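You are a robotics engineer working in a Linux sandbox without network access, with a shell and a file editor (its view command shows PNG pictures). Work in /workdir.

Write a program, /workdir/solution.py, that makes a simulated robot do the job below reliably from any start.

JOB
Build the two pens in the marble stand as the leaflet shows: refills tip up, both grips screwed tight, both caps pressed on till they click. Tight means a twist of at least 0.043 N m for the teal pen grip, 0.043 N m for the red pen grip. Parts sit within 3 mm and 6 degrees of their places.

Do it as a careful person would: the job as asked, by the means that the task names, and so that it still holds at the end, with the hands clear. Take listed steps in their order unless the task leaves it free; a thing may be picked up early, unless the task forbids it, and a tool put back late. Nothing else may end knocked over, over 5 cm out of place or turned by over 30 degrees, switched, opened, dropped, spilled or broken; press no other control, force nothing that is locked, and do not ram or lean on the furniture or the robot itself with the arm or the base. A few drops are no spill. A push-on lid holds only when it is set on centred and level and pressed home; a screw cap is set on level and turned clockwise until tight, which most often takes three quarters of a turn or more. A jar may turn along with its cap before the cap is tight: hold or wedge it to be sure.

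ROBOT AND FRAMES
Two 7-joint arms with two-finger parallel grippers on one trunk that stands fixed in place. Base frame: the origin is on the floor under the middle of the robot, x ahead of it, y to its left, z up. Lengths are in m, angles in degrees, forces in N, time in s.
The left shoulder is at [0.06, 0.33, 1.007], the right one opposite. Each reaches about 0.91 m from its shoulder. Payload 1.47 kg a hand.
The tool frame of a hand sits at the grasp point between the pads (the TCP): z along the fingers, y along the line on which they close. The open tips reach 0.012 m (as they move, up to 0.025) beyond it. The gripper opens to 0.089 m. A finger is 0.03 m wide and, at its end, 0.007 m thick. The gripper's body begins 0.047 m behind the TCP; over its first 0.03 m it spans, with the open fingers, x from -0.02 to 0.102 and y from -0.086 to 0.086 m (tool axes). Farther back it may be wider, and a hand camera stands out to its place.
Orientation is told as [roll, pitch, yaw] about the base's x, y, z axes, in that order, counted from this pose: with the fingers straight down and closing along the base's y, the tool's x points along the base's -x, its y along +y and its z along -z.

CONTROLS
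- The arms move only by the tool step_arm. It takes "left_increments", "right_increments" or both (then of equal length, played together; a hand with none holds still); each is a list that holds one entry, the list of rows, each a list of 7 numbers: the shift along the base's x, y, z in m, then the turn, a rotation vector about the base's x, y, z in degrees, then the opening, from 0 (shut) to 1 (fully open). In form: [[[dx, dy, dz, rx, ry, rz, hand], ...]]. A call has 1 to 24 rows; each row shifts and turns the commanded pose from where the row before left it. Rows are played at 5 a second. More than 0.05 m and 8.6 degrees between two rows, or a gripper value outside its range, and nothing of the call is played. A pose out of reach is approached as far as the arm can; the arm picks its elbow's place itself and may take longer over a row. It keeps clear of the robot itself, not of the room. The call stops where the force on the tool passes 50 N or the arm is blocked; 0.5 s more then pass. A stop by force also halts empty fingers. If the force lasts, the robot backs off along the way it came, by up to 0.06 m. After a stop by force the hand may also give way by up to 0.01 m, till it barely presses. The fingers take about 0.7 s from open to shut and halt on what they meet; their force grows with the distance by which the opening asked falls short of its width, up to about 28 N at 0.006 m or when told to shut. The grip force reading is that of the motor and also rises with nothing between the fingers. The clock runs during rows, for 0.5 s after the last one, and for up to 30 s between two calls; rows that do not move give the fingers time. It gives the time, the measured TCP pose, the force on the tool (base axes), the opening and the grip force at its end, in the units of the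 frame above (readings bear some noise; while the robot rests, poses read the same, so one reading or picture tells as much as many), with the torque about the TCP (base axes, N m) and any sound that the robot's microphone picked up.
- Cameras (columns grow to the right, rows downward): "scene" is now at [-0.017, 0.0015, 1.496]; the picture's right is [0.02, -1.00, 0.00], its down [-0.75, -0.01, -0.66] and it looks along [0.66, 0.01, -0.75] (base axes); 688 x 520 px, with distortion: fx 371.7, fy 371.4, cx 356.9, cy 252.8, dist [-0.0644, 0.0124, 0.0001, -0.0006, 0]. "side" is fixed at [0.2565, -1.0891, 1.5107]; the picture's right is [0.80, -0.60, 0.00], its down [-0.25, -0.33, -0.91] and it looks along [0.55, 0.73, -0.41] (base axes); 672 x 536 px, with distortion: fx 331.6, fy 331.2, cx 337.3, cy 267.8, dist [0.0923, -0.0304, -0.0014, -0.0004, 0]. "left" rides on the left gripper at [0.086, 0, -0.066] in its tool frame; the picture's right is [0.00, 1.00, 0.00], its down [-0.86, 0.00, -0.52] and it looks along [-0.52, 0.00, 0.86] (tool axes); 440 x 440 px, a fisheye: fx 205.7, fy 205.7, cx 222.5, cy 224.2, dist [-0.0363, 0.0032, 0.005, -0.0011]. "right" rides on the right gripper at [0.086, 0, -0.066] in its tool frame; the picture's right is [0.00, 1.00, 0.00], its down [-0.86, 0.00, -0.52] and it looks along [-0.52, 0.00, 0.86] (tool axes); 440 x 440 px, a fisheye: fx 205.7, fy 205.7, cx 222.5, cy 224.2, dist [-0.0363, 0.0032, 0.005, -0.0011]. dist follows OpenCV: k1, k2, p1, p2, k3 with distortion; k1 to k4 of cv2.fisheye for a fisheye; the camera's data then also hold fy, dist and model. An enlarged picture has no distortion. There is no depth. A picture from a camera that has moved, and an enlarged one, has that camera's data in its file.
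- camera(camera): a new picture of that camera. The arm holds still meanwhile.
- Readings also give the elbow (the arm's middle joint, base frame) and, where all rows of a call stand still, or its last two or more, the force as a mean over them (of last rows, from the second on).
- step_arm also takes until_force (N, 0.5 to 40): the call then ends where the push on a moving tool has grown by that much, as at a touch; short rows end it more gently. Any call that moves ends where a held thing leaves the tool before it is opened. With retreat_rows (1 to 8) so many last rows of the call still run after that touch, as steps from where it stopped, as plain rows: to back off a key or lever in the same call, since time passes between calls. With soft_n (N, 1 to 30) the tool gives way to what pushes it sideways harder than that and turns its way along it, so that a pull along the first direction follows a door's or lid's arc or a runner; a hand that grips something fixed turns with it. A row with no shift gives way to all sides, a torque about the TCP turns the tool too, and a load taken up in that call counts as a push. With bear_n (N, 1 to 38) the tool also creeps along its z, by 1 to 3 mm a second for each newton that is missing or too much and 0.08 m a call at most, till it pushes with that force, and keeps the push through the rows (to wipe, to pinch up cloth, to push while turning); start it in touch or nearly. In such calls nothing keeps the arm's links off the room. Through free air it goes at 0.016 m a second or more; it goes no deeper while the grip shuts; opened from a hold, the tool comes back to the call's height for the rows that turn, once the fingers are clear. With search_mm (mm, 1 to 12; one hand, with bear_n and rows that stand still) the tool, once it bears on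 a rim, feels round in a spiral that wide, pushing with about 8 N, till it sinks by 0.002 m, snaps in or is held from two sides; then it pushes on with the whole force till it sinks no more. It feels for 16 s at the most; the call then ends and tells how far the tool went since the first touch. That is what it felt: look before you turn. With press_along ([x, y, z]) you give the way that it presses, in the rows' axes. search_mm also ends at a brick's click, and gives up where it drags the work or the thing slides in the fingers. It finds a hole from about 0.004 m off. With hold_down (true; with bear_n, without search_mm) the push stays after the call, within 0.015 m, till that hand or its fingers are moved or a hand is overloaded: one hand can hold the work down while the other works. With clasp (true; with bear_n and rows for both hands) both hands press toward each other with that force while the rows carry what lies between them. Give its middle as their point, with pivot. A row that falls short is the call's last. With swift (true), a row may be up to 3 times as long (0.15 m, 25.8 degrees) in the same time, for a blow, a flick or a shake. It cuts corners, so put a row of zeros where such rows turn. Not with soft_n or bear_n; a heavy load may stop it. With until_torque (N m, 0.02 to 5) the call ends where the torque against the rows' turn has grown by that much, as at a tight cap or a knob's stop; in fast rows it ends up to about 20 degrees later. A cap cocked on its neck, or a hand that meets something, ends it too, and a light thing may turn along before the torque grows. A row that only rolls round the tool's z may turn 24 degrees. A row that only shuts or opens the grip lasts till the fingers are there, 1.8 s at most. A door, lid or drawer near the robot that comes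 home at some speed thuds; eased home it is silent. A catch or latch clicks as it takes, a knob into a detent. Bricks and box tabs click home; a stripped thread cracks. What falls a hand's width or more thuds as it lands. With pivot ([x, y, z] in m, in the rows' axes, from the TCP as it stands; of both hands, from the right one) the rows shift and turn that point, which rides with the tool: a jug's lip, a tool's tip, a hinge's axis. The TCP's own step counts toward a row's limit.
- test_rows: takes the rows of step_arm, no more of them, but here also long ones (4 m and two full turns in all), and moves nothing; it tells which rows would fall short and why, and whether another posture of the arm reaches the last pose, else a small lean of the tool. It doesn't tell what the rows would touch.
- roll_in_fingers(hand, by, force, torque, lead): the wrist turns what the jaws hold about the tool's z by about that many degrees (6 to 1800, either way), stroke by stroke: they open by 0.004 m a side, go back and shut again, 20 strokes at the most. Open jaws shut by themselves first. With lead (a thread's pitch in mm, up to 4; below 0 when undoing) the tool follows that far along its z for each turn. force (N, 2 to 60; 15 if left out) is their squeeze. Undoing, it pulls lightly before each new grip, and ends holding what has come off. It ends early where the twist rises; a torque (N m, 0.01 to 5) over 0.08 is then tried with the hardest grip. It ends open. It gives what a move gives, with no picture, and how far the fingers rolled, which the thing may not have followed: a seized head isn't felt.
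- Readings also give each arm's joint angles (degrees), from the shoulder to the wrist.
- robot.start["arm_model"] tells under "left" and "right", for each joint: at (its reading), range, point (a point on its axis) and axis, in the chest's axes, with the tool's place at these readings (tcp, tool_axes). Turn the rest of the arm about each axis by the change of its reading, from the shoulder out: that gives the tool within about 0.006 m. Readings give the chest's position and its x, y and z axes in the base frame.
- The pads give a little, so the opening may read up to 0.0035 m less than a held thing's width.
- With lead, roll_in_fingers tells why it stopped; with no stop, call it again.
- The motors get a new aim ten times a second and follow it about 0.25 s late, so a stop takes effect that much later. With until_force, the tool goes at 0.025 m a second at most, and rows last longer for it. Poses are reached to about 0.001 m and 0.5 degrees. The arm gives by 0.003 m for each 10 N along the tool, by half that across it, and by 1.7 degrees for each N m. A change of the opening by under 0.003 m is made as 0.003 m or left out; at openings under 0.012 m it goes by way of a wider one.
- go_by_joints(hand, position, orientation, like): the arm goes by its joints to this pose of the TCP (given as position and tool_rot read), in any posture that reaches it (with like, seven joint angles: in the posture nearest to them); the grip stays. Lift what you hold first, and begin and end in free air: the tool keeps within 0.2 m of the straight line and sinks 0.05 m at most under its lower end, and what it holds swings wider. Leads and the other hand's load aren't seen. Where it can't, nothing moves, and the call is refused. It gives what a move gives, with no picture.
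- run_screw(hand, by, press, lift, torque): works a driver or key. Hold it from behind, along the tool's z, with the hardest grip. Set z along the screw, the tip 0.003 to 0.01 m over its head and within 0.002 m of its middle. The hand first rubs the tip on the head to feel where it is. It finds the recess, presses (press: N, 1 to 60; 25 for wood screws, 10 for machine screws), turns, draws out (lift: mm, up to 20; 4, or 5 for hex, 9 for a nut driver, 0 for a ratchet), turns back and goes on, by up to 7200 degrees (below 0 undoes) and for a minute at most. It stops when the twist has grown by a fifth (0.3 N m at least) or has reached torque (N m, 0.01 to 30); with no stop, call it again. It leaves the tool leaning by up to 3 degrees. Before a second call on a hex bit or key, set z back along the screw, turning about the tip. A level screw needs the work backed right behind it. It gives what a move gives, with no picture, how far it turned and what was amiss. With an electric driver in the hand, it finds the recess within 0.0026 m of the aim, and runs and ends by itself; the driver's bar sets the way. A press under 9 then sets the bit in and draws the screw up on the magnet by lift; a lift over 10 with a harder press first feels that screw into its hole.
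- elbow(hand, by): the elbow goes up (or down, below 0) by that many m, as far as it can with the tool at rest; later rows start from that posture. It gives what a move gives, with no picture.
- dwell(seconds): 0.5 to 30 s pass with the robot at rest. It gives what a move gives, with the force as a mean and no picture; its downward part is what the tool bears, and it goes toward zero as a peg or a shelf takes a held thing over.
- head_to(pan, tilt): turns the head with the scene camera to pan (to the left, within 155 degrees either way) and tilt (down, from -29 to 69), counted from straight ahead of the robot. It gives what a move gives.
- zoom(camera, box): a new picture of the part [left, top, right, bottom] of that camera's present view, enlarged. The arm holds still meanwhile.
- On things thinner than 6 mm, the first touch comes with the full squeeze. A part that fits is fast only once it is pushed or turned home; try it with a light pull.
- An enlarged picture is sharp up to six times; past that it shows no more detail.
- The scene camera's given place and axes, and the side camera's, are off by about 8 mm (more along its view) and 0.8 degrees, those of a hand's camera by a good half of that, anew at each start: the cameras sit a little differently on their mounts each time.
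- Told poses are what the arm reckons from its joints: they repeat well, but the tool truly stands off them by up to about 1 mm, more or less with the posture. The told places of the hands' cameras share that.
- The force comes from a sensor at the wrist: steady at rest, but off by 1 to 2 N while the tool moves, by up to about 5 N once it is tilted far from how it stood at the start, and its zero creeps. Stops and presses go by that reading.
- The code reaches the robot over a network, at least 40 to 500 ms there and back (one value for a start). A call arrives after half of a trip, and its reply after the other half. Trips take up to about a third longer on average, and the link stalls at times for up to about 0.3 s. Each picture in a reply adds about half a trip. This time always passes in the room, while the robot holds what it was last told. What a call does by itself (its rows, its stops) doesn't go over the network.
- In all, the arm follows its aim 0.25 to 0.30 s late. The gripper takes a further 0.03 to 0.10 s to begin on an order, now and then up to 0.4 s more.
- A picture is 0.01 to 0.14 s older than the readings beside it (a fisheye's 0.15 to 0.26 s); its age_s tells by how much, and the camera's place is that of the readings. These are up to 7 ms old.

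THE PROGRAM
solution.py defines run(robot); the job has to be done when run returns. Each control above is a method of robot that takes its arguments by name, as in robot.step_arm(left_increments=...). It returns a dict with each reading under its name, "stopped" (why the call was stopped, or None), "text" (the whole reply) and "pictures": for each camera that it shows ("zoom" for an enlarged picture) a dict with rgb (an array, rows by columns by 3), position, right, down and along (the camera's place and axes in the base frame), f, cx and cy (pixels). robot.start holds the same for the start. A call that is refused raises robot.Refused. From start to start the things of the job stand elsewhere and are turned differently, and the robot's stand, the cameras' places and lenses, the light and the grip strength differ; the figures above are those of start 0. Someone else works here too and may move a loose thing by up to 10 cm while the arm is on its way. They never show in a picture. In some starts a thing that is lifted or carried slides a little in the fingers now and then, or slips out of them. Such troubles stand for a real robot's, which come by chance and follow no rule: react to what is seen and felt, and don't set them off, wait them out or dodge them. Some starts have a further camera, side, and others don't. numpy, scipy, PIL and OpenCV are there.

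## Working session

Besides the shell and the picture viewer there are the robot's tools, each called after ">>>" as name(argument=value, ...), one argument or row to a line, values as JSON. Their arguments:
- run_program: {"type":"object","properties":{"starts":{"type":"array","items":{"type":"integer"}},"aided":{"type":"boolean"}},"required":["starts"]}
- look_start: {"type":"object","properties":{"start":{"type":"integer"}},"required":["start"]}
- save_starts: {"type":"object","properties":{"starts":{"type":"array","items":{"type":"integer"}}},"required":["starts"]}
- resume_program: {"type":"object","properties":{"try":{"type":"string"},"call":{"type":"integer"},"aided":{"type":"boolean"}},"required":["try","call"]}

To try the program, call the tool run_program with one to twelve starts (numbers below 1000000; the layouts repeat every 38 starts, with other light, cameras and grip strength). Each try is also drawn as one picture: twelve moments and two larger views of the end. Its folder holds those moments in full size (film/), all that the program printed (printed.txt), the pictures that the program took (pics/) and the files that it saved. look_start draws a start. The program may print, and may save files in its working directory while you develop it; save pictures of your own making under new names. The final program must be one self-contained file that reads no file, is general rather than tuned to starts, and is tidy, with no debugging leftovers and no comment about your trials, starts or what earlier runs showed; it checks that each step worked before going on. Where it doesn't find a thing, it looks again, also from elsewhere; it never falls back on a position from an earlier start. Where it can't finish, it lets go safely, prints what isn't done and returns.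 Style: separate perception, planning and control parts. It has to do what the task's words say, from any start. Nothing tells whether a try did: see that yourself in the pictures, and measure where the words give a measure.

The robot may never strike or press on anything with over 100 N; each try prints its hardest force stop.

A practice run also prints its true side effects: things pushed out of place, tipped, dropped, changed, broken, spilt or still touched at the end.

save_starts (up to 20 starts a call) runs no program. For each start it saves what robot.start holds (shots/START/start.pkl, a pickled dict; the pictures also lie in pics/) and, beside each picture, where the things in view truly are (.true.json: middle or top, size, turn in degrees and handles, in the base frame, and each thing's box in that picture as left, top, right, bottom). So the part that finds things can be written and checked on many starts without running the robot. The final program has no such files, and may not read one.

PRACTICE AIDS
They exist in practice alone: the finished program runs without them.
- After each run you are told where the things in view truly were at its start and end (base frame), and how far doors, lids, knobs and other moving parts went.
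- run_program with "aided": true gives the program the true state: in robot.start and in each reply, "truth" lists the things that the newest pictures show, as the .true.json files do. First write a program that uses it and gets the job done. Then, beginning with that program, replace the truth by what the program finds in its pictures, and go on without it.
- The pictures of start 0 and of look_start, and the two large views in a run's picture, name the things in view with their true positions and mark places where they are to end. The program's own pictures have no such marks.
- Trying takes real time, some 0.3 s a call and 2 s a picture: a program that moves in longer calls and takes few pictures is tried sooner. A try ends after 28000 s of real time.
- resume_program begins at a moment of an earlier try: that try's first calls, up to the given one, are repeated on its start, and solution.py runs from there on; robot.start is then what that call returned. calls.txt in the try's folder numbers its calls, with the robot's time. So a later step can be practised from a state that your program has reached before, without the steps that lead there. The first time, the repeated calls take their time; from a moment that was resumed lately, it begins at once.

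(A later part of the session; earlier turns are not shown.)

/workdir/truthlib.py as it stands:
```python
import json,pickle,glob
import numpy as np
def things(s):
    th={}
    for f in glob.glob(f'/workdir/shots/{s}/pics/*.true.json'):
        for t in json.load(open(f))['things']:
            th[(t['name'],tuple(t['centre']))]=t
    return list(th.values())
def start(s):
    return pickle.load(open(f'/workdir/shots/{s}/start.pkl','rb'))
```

View /workdir/start0/pics/000_scene.png

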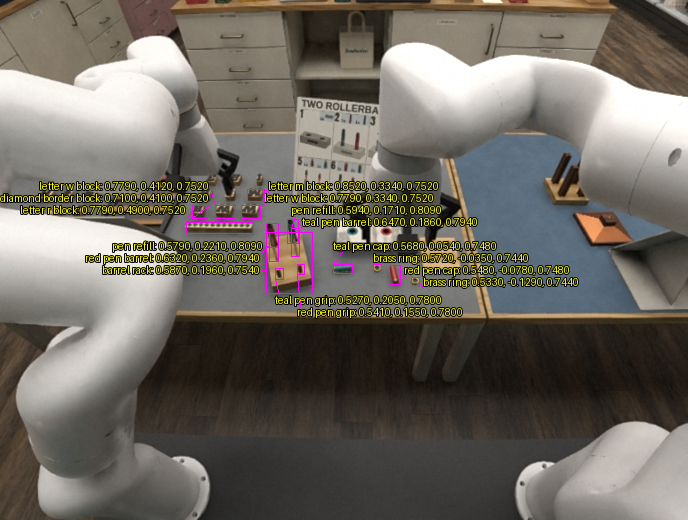

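```bash
cd /workdir && for f in dev/e2.py dev/e3.py dev/e4.py dev/e5.py dev/e6.py; do echo "## $f"; cat $f; done | cut -c1-260
```

```text
## dev/e2.py
def run(robot):
    x=X(robot)
    K={h:Kin(robot.start,h) for h in('left','right')}
    for h,p,az in(('left',[0.5,0.3,1.03],0),('right',[0.5,-0.25,1.03],0)):
        R=toolR(az,30,True)
        q,e=K[h].ik(np.array(p),R,[0,0,0,100,0,50,0]); print(h,q.round(1),e)
        r=x.joints(h,p,R,q); x.show(h); print(r['text'][:200])
    print(robot.test_rows(left_increments=[[[0.4,0,-0.1,0,0,0,1]]])['text'])
    h='left'
    for d in ([0.0002,0,0],)*5+([-0.0002,0,0],)*5+([0,0.0003,0],)*3+([0,0,-0.001],)*3+([0,0,0],)*2:
        r=x.rows(h,[[*d,0,0,0,1]]); print(d,r['left_position'],r['left_tool_rot'],r['left_contact_force'],r['left_torque'],r['clock'])
    st=np.array([0.62,0.035,0.78])
    for h,dy,az0 in (('left',0.045,-20),('right',-0.045,25)):
        P=st+[0,dy,0]
        for az,tilt,off in [(0,30,[0,0,0.07]),(0,30,[0,0,0.16]),(40,30,[0,0,0.08]),(-40,30,[0,0,0.08]),(0,60,[-0.02,0,0.09]),(0,10,[0,0,0.08]),(70,20,[0,0,0.09]),(-70,20,[0,0,0.09]),(0,30,[-0.06,0,0.1])]:
            tp=P+off; R=toolR(az0+az,tilt,True)
            x.move(h,tp,R); x.show(h); print('   err',(x.pose(h)[0]-tp).round(4),Rot.from_matrix(x.pose(h)[1]@R.T).as_rotvec(degrees=True).round(2))
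            for d2 in (0.045,-0.045): x.zoom(h,st+[0,d2,0],36,'cal %s %d'%(h,d2>0))
        x.move(h,st+[-0.0,0,0.06],toolR(az0,30,True))
        for w in (0.089,0.05,0.02):
            x.grip(h,w); p,R=x.pose(h); x.zoom(h,p+R@[0,0,0.012],100 if w>0.06 else 60 if w>0.03 else 40,'fingers')
        x.grip(h,0.089)
        x.move(h,[0.5,0.3 if h=='left' else -0.25,1.03],toolR(0,30,True))
    x.move('left',[0.5,0.1,0.95],toolR(0,0,True),op=0.03/0.089)
    x.move('right',[0.5,-0.2,0.9],toolR(90,90,True)); x.show('right');x.show('left')
    x.zoom('right',[0.5,0.1,1.02],70,'hand side')
    x.move('left',[0.5,0.1,0.95],toolR(90,0,True))
    x.zoom('right',[0.5,0.1,1.02],70,'hand front'); x.show('left')
    x.save()
## dev/e3.py
def run(robot):
    x=X(robot)
    K={h:Kin(robot.start,h) for h in('left','right')}
    h='left'; p=[0.5,0.3,1.03]
    R=toolR(0,30,True)
    q,e=K[h].ik(np.array(p),R,[0,0,0,100,0,50,0])
    x.joints(h,p,R,q)
    x.move('right',[0.4,-0.3,1.05])
    P=np.array([0.62,0.08,0.78]); R=toolR(0,30,True); base=P+[0,0,0.07]
    rng=np.random.default_rng(0)
    x.move(h,base,R); print(*x.err(h)); x.zoom(h,P,36,'a')
    x.still(h,2); print(*x.err(h)); x.zoom(h,P,36,'a')
    for size,n in ((0.03,1),(0.003,1),(0.003,4),(0.0015,1),(0.001,1),(0.0007,1),(0.0004,1)):
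        print('size',size,n)
        for i in range(6):
            d=rng.normal(size=3); d*=size/np.linalg.norm(d)
            if size>0.01: d=(base+d/2)-x.cmd[h][0]
            x.rows(h,[[*(d/n),0,0,0,1]]*n); e1=x.err(h)
            x.still(h,1); print((d*1000).round(1),*e1,'|',*x.err(h))
            if size in(0.001,0.0004,0.03): x.zoom(h,P,36,'s%g'%size)
    print('descend')
    for i in range(10):
        x.rows(h,[[0,0,-0.001,0,0,0,1]]*2); print(*x.err(h)); x.zoom(h,P,36,'d')
    x.save()
## dev/e4.py
def run(robot):
    link=Link(robot); L,R=Hand(link,'left'),Hand(link,'right')
    home(L); home(R)
    holes=calibrate(L,np.array([[.62,.08,.78],[.62,-.01,.78]]))
    for B,hole in (([0.552,0.181,0.746],holes[0]),([0.558,0.233,0.746],holes[1])):
        g=upright(B,-6); G=[-0.003,0,0.012]
        A=tool_axes(-6,30)
        L.move(held_at(g.at(0.084+0.09),A,G),opening=0.04)
        L.move(held_at(g.at(0.084+0.035),A,G))
        v=L.look(g.at(0.09),0.015)
        f=fit_shape([v],BARREL_TOP,g,shifts(0.005)+[Freedom(UP,0,0.002),Freedom(UP,8,8,g.p)])
        f2=fit_shape([v],BARREL,f.pose,shifts(0.001)+[Freedom(UP,0,0.002),Freedom(UP,0,8,f.pose.p)]+leans(f.pose.at(0.09),2))
        g=upright(np.r_[f.pose.p[:2],0.746],f.pose.yaw)
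        A=tool_axes(g.yaw,30); T=held_at(g.at(0.084),A,G)
        L.move(T,pace=0.01); L.settle(T,0.0004); show(L,'at grasp')
        L.grip(0); show(L,'shut')
        held=L.pose.inverse@g
        L.move(T.shifted(UP*0.03),pace=0.005); show(L,'up')
        L.move(T.shifted(UP*0.13))
        goal=upright(hole+UP*0.012,0)
        L.move((goal@held.inverse).shifted(UP*0.08),goal@held.inverse); show(L,'above')
        for it in range(2):
            g=L.pose@held
            v=L.look([g.p,g.at(0.096),hole],0.015)
            g=v.tool@held
            f=fit_shape([v],BARREL,g,in_hand(v.tool,g.at(0.084))+[Freedom(UP,0,2,g.p),Freedom(unit(np.cross(v.tool.R[:,1],UP)),0,0.5,g.at(0.084))])
            held=v.tool.inverse@f.pose; print('held',(held.p*1000).round(1),held.axis.round(3))
            s=fit_shape([v],SOCKET,upright(hole),shifts(0.002)+[Freedom(UP,0,1,hole)],[(BARREL,f.pose)])
            T=upright(s.pose.p+UP*0.002,0)@held.inverse
            L.move(T); L.settle(T); show(L,'aligned')
        DEV['verbose']=1
        met=L.feel(L.aim.shifted(-UP*0.006),3,pace=0.001); show(L,'feel %s'%met)
        if met:
            r=L.play([(L.aim,L.asked)]*3,bear_n=8,search_mm=3,press_along=[0,0,-1]); show(L,'search'); print(r['text'][-400:])
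        met=L.feel(L.aim.shifted(-UP*0.04),8,pace=0.002); show(L,'feel %s'%met); print('foot',(L.pose@held).p)
        L.rest(); show(L)
        L.grip(0.035); show(L,'open')
        DEV['verbose']=0
        g=L.pose@held
        L.move(L.aim.shifted(UP*0.035))
        v=L.look(g.at(0.09),0.015)
        f=fit_shape([v],BARREL_TOP,g,shifts(0.003)+[Freedom(UP,0.003,0.003),Freedom(UP,3,3,g.p)])
        L.move(L.aim.shifted(UP*0.08))
## dev/e5.py
def run(robot):
    link=Link(robot); L,R=Hand(link,'left'),Hand(link,'right')
    home(L); home(R)
    H=np.array([[.62,.08,.78],[.62,-.01,.78]])
    calibrate(R,H); home(R)
    holes=calibrate(L,H)
    for B,hole in (([0.552,0.181,0.746],holes[0]),([0.558,0.233,0.746],holes[1])):
        g=upright(B,-6); G=[-0.003,0,0.012]
        A=tool_axes(-6,30)
        L.move(L.aim.shifted(UP*(0.96-L.aim.p[2])),opening=0.04)
        travel(L,held_at(g.at(0.084+0.11),A,G))
        L.move(held_at(g.at(0.084+0.035),A,G))
        v=L.look(g.at(0.09),0.015)
        f=fit_shape([v],BARREL_TOP,g,shifts(0.005)+[Freedom(UP,0,0.002),Freedom(UP,8,8,g.p)])
        g=upright(np.r_[f.pose.p[:2],0.746],f.pose.yaw)
        A=tool_axes(g.yaw,30); T=held_at(g.at(0.084),A,G)
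        L.move(T,pace=0.01); L.settle(T,0.0004); show(L,'at grasp')
        L.grip(0); show(L,'shut')
        held=L.pose.inverse@g
        L.move(T.shifted(UP*0.03),pace=0.005); show(L,'up')
        L.move(T.shifted(UP*0.14))
        goal=upright(hole+UP*0.012,0)
        travel(L,(goal@held.inverse).shifted(UP*0.08))
        L.move(goal@held.inverse); show(L,'above')
        for it in range(2):
            g=L.pose@held
            v=L.look([g.p,g.at(0.096),hole],0.015)
            g=v.tool@held
            f=fit_shape([v],BARREL,g,in_hand(v.tool,g.at(0.084))+[Freedom(UP,0,2,g.p),Freedom(unit(np.cross(v.tool.R[:,1],UP)),0,0.5,g.at(0.084))])
            held=v.tool.inverse@f.pose; print('held',(held.p*1000).round(1),held.axis.round(3))
            s=fit_shape([v],SOCKET,upright(hole),shifts(0.002)+[Freedom(UP,0,1,hole)],[(BARREL,f.pose)])
            T=upright(s.pose.p+UP*0.002,0)@held.inverse
            L.move(T); L.settle(T); show(L,'aligned')
        met=L.feel(L.aim.shifted(-UP*0.006),3,pace=0.001); show(L,'feel %s'%met)
        if met:
            r=L.play([(L.aim,L.asked)]*3,bear_n=8,search_mm=3,press_along=[0,0,-1]); show(L,'search'); print(r['text'][-400:])
        met=L.feel(L.aim.shifted(-UP*0.04),8,pace=0.002); show(L,'feel %s'%met); print('foot',(L.pose@held).p)
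        L.rest(); show(L)
        L.grip(0.035); show(L,'open')
        g=L.pose@held
        L.move(L.aim.shifted(UP*0.035))
        v=L.look(g.at(0.09),0.015)
        f=fit_shape([v],BARREL_TOP,g,shifts(0.003)+[Freedom(UP,0.003,0.003),Freedom(UP,3,3,g.p)])
        L.move(L.aim.shifted(UP*0.08))
    home(L)
## dev/e6.py
def run(robot):
    link,L,R=attach12(robot)
    for h,P,hole,tilt in ((L,[0.416,0.007,0.74],HOLES[0],15),(R,[0.594,-0.081,0.74],HOLES[1],30)):
        g=upright(P); az=h.model.bearing(g.p) if h is L else 0
        A=tool_axes(az,tilt); op=0.030
        def at(g,z): return held_at(g.p-level(az)*0.003+UP*z,A,[-0.016,0,tip_reach(0.018)])
        h.grip(op)
        travel(h,at(g,0.18)); h.move(at(g,0.025))
        v=h.look(g.at(0.004),0.018)
        f=fit_shape([v],RING,g,shifts(0.005)+[Freedom(UP,0,0.002)])
        g=upright(np.r_[f.pose.p[:2],0.74])
        h.move(at(g,0.004),pace=0.008); h.settle(at(g,0.004),0.0004)
        met=h.feel(at(g,-0.004),3,pace=0.001); show(h,'touch %s'%met); print('corner',h.pose([-0.016,0,tip_reach(op)]))
        T=h.aim.shifted(UP*0.0012); h.move(T); show(h,'off'); print('corner',h.pose([-0.016,0,tip_reach(op)]))
        h.grip(0); show(h,'shut'); tell('ring')
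        held=h.pose.inverse@g
        h.move(h.aim.shifted(UP*0.02),pace=0.005); show(h,'up')
        rise(h)
        az2=h.model.bearing(hole); dz=turn(UP*(az2-az))
        barrel=upright(hole-UP*0.032)
        goal=Pose(barrel.at(0.100)-level(az2)*0.025,dz)
        travel(h,(goal@held.inverse).shifted(UP*0.08)); h.move(goal@held.inverse)
        v=h.look([goal.p,barrel.at(0.096)],0.014)
        g=v.tool@held
        f=fit_shape([v],RING,g,shifts(0.003)+[Freedom(UP,0,0.001)]+leans(g.at(0.004),2))
        f=fit_shape([v],RING,g,shifts(0.003)+[Freedom(UP,0,0.0003)])
        held=v.tool.inverse@f.pose
        s=fit_shape([v],BARREL_TOP,barrel,shifts(0.003)+[Freedom(UP,0,0.001),Freedom(UP,0,2,barrel.p)],[(RING,f.pose)])
        T=Pose(np.r_[s.pose.p[:2],barrel.p[2]+0.099],dz)@held.inverse
        h.move(T,pace=0.01); h.settle(T); show(h,'aligned')
        v=h.look([barrel.at(0.1)],0.014)
        f=fit_shape([v],RING,v.tool@held,shifts(0.001)+[Freedom(UP,0,0.0003)])
        met=h.feel(h.aim.shifted(-UP*0.016),3,pace=0.001); show(h,'feel %s'%met); print('foot',(h.pose@held).p)
        v=h.look([barrel.at(0.09)],0.014); tell('ring','barrel')
        h.grip(0.03); show(h,'open')
        h.move(h.aim.shifted(UP*0.02),pace=0.01)
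        v=h.look([barrel.at(0.09)],0.014); tell('ring','barrel')
        f=fit_shape([v],RING,upright(barrel.at(0.088)),shifts(0.002)+[Freedom(UP,0.002,0.003)])
        rise(h); home(h)
```

```bash
cd /workdir && for f in dev/e7.py dev/e8.py dev/e10.py dev/e11.py dev/e13.py; do echo "## $f"; cat $f; done | cut -c1-240
```

```text
## dev/e7.py
def run(robot):
    link,L,R=attach12(robot); h=L
    for P,hole,tilt in (([0.497,0.187,0.746],HOLES[1],30),([0.503,0.239,0.746],HOLES[0],30)):
        g=upright(P); az=-6
        A=tool_axes(az,tilt); op=0.024
        def at(g,z): return held_at(g.p-level(az)*0.003+UP*z,A,[-0.016,0,tip_reach(0.006)])
        h.grip(op)
        travel(h,at(g,0.2)); h.move(at(g,0.135))
        v=h.look([g.at(0.126),g.at(0.05)],0.014)
        f=fit_shape([v],REFILL,g,shifts(0.005)+[Freedom(UP,0,0.001)]+leans(g.at(0.01),1.5))
        g=f.pose; g=Pose(np.r_[g.p[:2],0.746],g.R)
        top=upright(g.at(0.095)-UP*0.095)
        h.move(at(top,0.088),pace=0.012); h.settle(at(top,0.088),0.0004)
        v=h.look([g.at(0.126),g.at(0.05)],0.014)
        f=fit_shape([v],REFILL,g,shifts(0.002)+[Freedom(UP,0,0.001)]+leans(g.at(0.01),1.5))
        h.grip(0); show(h,'shut'); tell('refill')
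        held=h.pose.inverse@g
        h.move(h.aim.shifted(UP*0.03),pace=0.005); show(h,'up')
        rise(h,1.0)
        az2=h.model.bearing(hole); dz=turn(UP*(az2-az))
        barrel=upright(hole-UP*0.032)
        goal=Pose(barrel.at(0.102)-level(az2)*0.016,dz)
        travel(h,(goal@held.inverse).shifted(UP*0.03)); h.move(goal@held.inverse)
        for it in range(2):
            g=h.pose@held
            v=h.look([g.p,g.at(0.126),barrel.at(0.096)],0.016)
            v2=h.look([g.p,barrel.at(0.096)],0.016)
            g=v.tool@held
            f=fit_shape([v2,v],REFILL,g,in_hand(v.tool,g.at(0.095))+[Freedom(unit(np.cross(v.tool.R[:,1],UP)),1,1,g.at(0.095))])
            held=v.tool.inverse@f.pose; tell('refill'); print('centre',f.pose.at(0.063))
            if it==0: s=fit_shape([v2],BARREL_TOP,barrel,shifts(0.003)+[Freedom(UP,0,0.001)],[(REFILL,f.pose),(RING,upright(barrel.at(0.088)))])
            T=Pose(np.r_[s.pose.p[:2],barrel.p[2]+0.099],dz)@held.inverse
            h.move(T,pace=0.01); h.settle(T); show(h,'aligned')
        met=h.feel(h.aim.shifted(-UP*0.016),2,pace=0.001); show(h,'feel %s'%met); print('foot',(h.pose@held).p)
        if not met:
            met=h.feel(h.aim.shifted(-UP*0.08),3,pace=0.004); show(h,'feel %s'%met); print('foot',(h.pose@held).p,'corner',h.pose([-0.016,0,tip_reach(0.006)]))
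        v=h.look([barrel.at(0.11)],0.024); tell('refill')
        h.grip(0.024); show(h,'open')
        h.move(h.aim.shifted(UP*0.035),pace=0.01)
        v=h.look([barrel.at(0.11)],0.024); tell('refill')
        f=fit_shape([v],REFILL,upright(barrel.at(0.005)),shifts(0.002)+[Freedom(UP,0.004,0.004)],[(BARREL,barrel)])
        rise(h,1.0)
    home(h)
## dev/e8.py
def run(robot):
    link,L,R=attach12(robot); h=R
    for P,hole,tilt in (([0.448,0.245,0.761],HOLES[0],30),):
        g=upright(P); az=50
        A=tool_axes(az,tilt); op=0.028
        def at(g,z): return held_at(g.p-level(az)*0.003+UP*z,A,[-0.016,0,tip_reach(0.012)])
        h.grip(op)
        travel(h,at(g,0.17)); h.move(at(g,0.05))
        v=h.look([g.at(0.038),g.at(0.0)],0.016)
        f=fit_shape([v],GRIP,g,shifts(0.005)+[Freedom(UP,0,0.001)])
        g=upright(np.r_[f.pose.p[:2],0.761])
        h.move(at(g,0.011),pace=0.012); h.settle(at(g,0.011),0.0004)
        v=h.look([g.at(0.038),g.at(0.0)],0.016)
        f=fit_shape([v],GRIP,g,shifts(0.002)+[Freedom(UP,0,0.001)])
        h.grip(0); show(h,'shut'); tell('teal pen grip')
        held=h.pose.inverse@g
        h.move(h.aim.shifted(UP*0.02),pace=0.005); show(h,'up')
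        rise(h,1.0)
        az2=h.model.bearing(hole)+25; dz=turn(UP*(az2-az))
        barrel=upright(hole-UP*0.032)
        goal=Pose(barrel.at(0.136)-level(az2)*0.020,dz)
        travel(h,(goal@held.inverse).shifted(UP*0.03)); h.move(goal@held.inverse)
        g=h.pose@held
        v=h.look([g.p,g.at(0.038),barrel.at(0.096)],0.016)
        g=v.tool@held
        f=fit_shape([v],GRIP,g,shifts(0.002)+[Freedom(UP,0,0.0003),Freedom(v.tool.R[:,1],2,2,g.at(0.02))])
        tell('teal pen grip'); print('centre',f.pose.at(0.019))
        f=fit_shape([v],GRIP,g,shifts(0.002)+[Freedom(UP,0,0.0003)])
        held=v.tool.inverse@f.pose
        s=fit_shape([v],RING,upright(barrel.at(0.088)),shifts(0.003)+[Freedom(UP,0,0.0005)],[(GRIP,f.pose)])
        s=fit_shape([v],BARREL_TOP,barrel,shifts(0.003)+[Freedom(UP,0,0.0005)],[(GRIP,f.pose),(RING,s.pose),(REFILL,upright(barrel.at(0.005)))])
        T=Pose(np.r_[s.pose.p[:2],barrel.p[2]+0.134],dz)@held.inverse
        h.move(T,pace=0.01); h.settle(T); show(h,'aligned'); tell('teal pen grip')
        met=h.feel(h.aim.shifted(-UP*0.05),3,pace=0.002); show(h,'feel %s'%met); print('foot',(h.pose@held).p); tell('teal pen grip','refill')
        v=h.look([barrel.at(0.11)],0.024)
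        h.rest(4); show(h,'rest')
        axis=(h.aim@held).p
        for k in range(7):
            r=h.play([(h.aim.turned(turn(-UP*5*j),axis).shifted(-UP*0.00005*j),h.asked) for j in (1,2,2,2,2)]); show(h,'turn %d'%(10*k+10)); tell('teal pen grip')
        print(r['text'])
## dev/e10.py
def run(robot):
    link,L,R=attach12(robot); h=R
    axis=np.array([0.6203,0.0808,0.88]); h.asked=0
    h.play([(h.aim.turned(turn(UP*5),axis),0)]*3); tell('teal pen barrel','teal pen grip')
    h.grip(0.022); tell('teal pen barrel')
    h.move(h.aim.shifted(UP*0.04)); v=h.look([[.62,.08,.86]],0.025)
    f=fit_shape([v],GRIP,upright([.62,.0805,.837]),shifts(0.002)+[Freedom(UP,0.003,0.003)])
    rise(h,1.0)
    # look at the red cap
    h.grip(0.06)
    c=np.array([0.534,-0.205,0.76])
    for az,t in ((0,10),(60,30)):
        travel(h,Pose(c+UP*0.08-level(az)*0.02,tool_axes(az,t))); h.look([c],0.03)
    home(h)
    h=L; h.grip(0.036)
    c=np.array([0.532,0.09,0.7485]); d=level(-147)
    A=tool_axes(-147,0)
    T=Pose(c+UP*0.2,A); q=h.model.posture(T); print(q)
    travel(h,T); h.move(Pose(c+UP*0.06,A)); show(h)
    v=h.look([c],0.03)
    g=Pose(c-d*0.024,np.array([np.cross(np.cross(d,UP),d),np.cross(d,UP),d]).T)
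    f=fit_shape([v],CAP,g,shifts(0.004)+[Freedom(UP,5,5,c)])
    g=f.pose
    T=Pose(np.r_[g.at(0.027)[:2],0.74+tip_reach(0.017)+0.0015],tool_axes(heading(g.axis),0))
    h.move(T,pace=0.01); h.settle(T,0.0005); show(h,'at'); tell('teal pen cap')
    h.grip(0); show(h,'shut'); tell('teal pen cap')
    held=h.pose.inverse@g
    h.move(h.aim.shifted(UP*0.02),pace=0.005); rise(h,1.0); tell('teal pen cap')
    v=h.look([(h.pose@held).at(0.024)],0.03)
    f=fit_shape([v],CAP,v.tool@held,shifts(0.003)+[Freedom(UP,0,0.001),Freedom(UP,3,3,v.tool.p)])
    held=v.tool.inverse@f.pose
    hole=HOLES[0]
    A=tool_axes(h.model.bearing(hole),90); Rm=swing(A@held.axis,UP); A=Rm@A
    T=Pose(np.array([.6203,.0795,.888])-A@held.p,A)
    travel(h,T.shifted(UP*0.05)); show(h,'over'); h.move(T); tell('teal pen cap')
    g=h.pose@held
    v=h.look([g.p,g.at(0.048),[.62,.08,.84]],0.015)
    f=fit_shape([v],CAP,v.tool@held,shifts(0.003)+[Freedom(UP,0,0.001)])
    DEV['verbose']=1
    met=h.feel(h.aim.shifted(-UP*0.05),3,pace=0.002); show(h,'feel %s'%met); print('mouth',(h.pose@held).p); tell('teal pen cap')
    v=h.look([g.p,g.at(0.048),[.62,.08,.84]],0.015)
    h.grip(0.04); tell('teal pen cap')
    h.move(h.aim.shifted(UP*0.06)); 
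    travel(h,Pose(np.array([.615,.08,.94]),tool_axes(-20,30)))
    v=h.look([[.62,.08,.87]],0.025); tell('teal pen cap')
## dev/e11.py
def run(robot):
    link,L,R=attach12(robot); h=L; h.asked=0
    d=level(-146.8); c=np.array([0.5498,0.1043,0.9829])
    held=h.pose.inverse@Pose(c,np.array([np.cross(np.cross(d,UP),d),np.cross(d,UP),d]).T)
    v=h.look([(h.pose@held).at(0.024)],0.03)
    f=fit_shape([v],CAP,v.tool@held,shifts(0.003)+[Freedom(UP,0,0.001),Freedom(UP,3,3,v.tool.p)])
    held=v.tool.inverse@f.pose
    hole=HOLES[0]
    A=tool_axes(h.model.bearing(hole),90); Rm=swing(A@held.axis,UP); A=Rm@A
    T=Pose(np.array([.6203,.0795,.888])-A@held.p,A)
    travel(h,T.shifted(UP*0.05)); show(h,'over'); h.move(T); tell('teal pen cap')
    g=h.pose@held
    v=h.look([g.p,g.at(0.048),[.62,.08,.84]],0.015)
    f=fit_shape([v],CAP,v.tool@held,shifts(0.003)+[Freedom(UP,0,0.001)])
    DEV['verbose']=1
    met=h.feel(h.aim.shifted(-UP*0.05),3,pace=0.002); show(h,'feel %s'%met); print('mouth',(h.pose@held).p); tell('teal pen cap')
    v=h.look([g.p,g.at(0.048),[.62,.08,.84]],0.015)
    h.grip(0.04); tell('teal pen cap')
    h.move(h.aim.shifted(UP*0.06)); 
    travel(h,Pose(np.array([.615,.08,.94]),tool_axes(-20,30)))
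    v=h.look([[.62,.08,.87]],0.025); tell('teal pen cap')
    h.move(h.aim.shifted(-UP*0.0))
## dev/e13.py
def run(robot):
    link,L,R=attach12(robot); h=L; h.asked=0
    DEV['verbose']=1
    show(h,'start')
    for k in range(12):
        r=h.play(h.steps([h.aim.shifted(-UP*0.003)],0.001)+[(h.aim.shifted(-UP*0.003),0)]*2); show(h,'push'); tell('teal pen cap')
        if h.force[2]>40 or r.get('sound'): break
    print(r['text'])
    h.rest(); show(h,'rest'); tell('teal pen cap')
    h.move(h.pose.shifted(UP*0.0)); show(h,'relaxed'); 
    h.grip(0.036); tell('teal pen cap','teal pen barrel')
    v=h.look([[.62,.08,.87]],0.035)
```

```bash
cd /workdir && python - <<'E'
from truthlib import *
for t in things(12): print({k:v for k,v in t.items() if k not in('box',)})
s=start(12); print([k for k in s]); print(s['text'][:1500])
E
ls runs
```

```text
{'name': 'teal pen barrel', 'centre': [0.552, 0.181, 0.794], 'size': [0.017, 0.02, 0.096], 'yaw': -96.0, 'tilt': 0, 'foot_top_z': [0.746, 0.842]}
{'name': 'brass ring', 'centre': [0.594, -0.081, 0.744], 'size': [0.019, 0.019, 0.008], 'yaw': -162.0, 'tilt': 0, 'foot_top_z': [0.74, 0.748]}
{'name': 'pen refill', 'centre': [0.503, 0.239, 0.809], 'size': [0.006, 0.006, 0.126], 'yaw': -96.0, 'tilt': 0, 'foot_top_z': [0.746, 0.872]}
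{'name': 'red pen barrel', 'centre': [0.558, 0.233, 0.794], 'size': [0.017, 0.02, 0.096], 'yaw': -96.0, 'tilt': 0, 'foot_top_z': [0.746, 0.842]}
{'name': 'brass ring', 'centre': [0.416, 0.007, 0.744], 'size': [0.019, 0.019, 0.008], 'yaw': -46.0, 'tilt': 0, 'foot_top_z': [0.74, 0.748]}
{'name': 'pen refill', 'centre': [0.497, 0.187, 0.809], 'size': [0.006, 0.006, 0.126], 'yaw': -96.0, 'tilt': 0, 'foot_top_z': [0.746, 0.872]}
{'name': 'teal pen grip', 'centre': [0.448, 0.245, 0.78], 'size': [0.017, 0.016, 0.038], 'yaw': -96.0, 'tilt': 0, 'foot_top_z': [0.761, 0.799]}
{'name': 'teal pen cap', 'centre': [0.532, 0.09, 0.748], 'size': [0.017, 0.019, 0.048], 'yaw': -57.0, 'tilt': 90, 'foot_top_z': [0.737, 0.759]}
{'name': 'red pen grip', 'centre': [0.443, 0.193, 0.78], 'size': [0.017, 0.016, 0.038], 'yaw': -96.0, 'tilt': 0, 'foot_top_z': [0.761, 0.799]}
{'name': 'red pen cap', 'centre': [0.534, -0.205, 0.76], 'size': [0.017, 0.019, 0.048], 'yaw': 62.0, 'tilt': 90, 'foot_top_z': [0.749, 0.771]}
{'name': 'marble pen stand', 'centre': [0.62, 0.035, 0.76], 'size': [0.17, 0.08, 0.04], 'yaw': -90.0, 'tilt': 0, 'foot_top_z': [0.74, 0.78]}
{'name': 'peg board', 'centre': [0.577, -0.172, 0.752], 'size': [0.096, 0.11, 0.024], 'yaw': -90.0, 'tilt': 0, 'foot_top_z': [0.74, 0.764]}
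{'name': 'diamond border block', 'centre': [0.66, 0.46, 0.752], 'size': [0.19, 0.017, 0.023], 'yaw': 89.0, 'tilt': 0, 'foot_top_z': [0.74, 0.763]}
{'name': 'leaflet', 'centre': [0.496, 0.73, 0.873], 'size': [0.42, 0.193, 0.265], 'yaw': 90.0, 'tilt': 0, 'foot_top_z': [0.74, 1.005]}
{'name': 'barrel rack', 'centre': [0.5, 0.213, 0.754], 'size': [0.096, 0.16, 0.028], 'yaw': -96.0, 'tilt': 0, 'foot_top_z': [0.74, 0.768]}
{'name': 'letter w block', 'centre': [0.729, 0.462, 0.752], 'size': [0.044, 0.034, 0.023], 'yaw': 87.0, 'tilt': 0, 'foot_top_z': [0.74, 0.763]}
['stopped', 'text', 'clock', 'left_position', 'left_tool_rot', 'left_contact_force', 'left_torque', 'left_opening', 'left_finger_force', 'left_joint angles', 'left_elbow', 'right_position', 'right_tool_rot', 'right_contact_force', 'right_torque', 'right_opening', 'right_finger_force', 'right_joint angles', 'right_elbow', 'chest position', 'chest axes', 'head pan, tilt', 'pictures', 'arm_model']
clock: 0.0
left_position: [0.4519, 0.4542, 1.0026]
left_tool_rot: [0.0, 0.0, 0.0]
left_contact_force: [0.0, 0.0, 0.0]
left_torque: [0.0, 0.0, 0.0]
left_opening: 0.089
left_finger_force: 0.0
left_joint angles: [-24.7, -12.5, 6.5, 124.2, 1.5, 68.2, 161.1]
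left_elbow: [0.0512, 0.319, 1.3041]
right_position: [0.4621, -0.0228, 1.0101]
right_tool_rot: [0.0, 0.0, 0.0]
right_contact_force: [0.0, 0.0, 0.0]
right_torque: [0.0, 0.0, 0.0]
right_opening: 0.089
right_finger_force: 0.0
right_joint angles: [28.8, 5.7, 9.0, 103.1, -0.9, 71.3, -141.9]
right_elbow: [0.1269, -0.2839, 1.2931]
chest position: [-0.0, 0.0001, 1.0069]
chest axes: [[1.0, -0.0002, 0.0], [0.0002, 1.0, 0.0], [0.0, 0.0, 1.0]]
head pan, tilt: [4.1, 52.8]
003_start4
004_start12
005_start12
006_start30
007_start12
008_start12
009_start12
010_start12
011_start12
012_start12
013_start12
014_start12
015_start12
016_start12
017_start12
018_start12
019_start12
020_start12
021_start12
022_start12
023_start123
023_start39
023_start67
023_start84
024_start12
```

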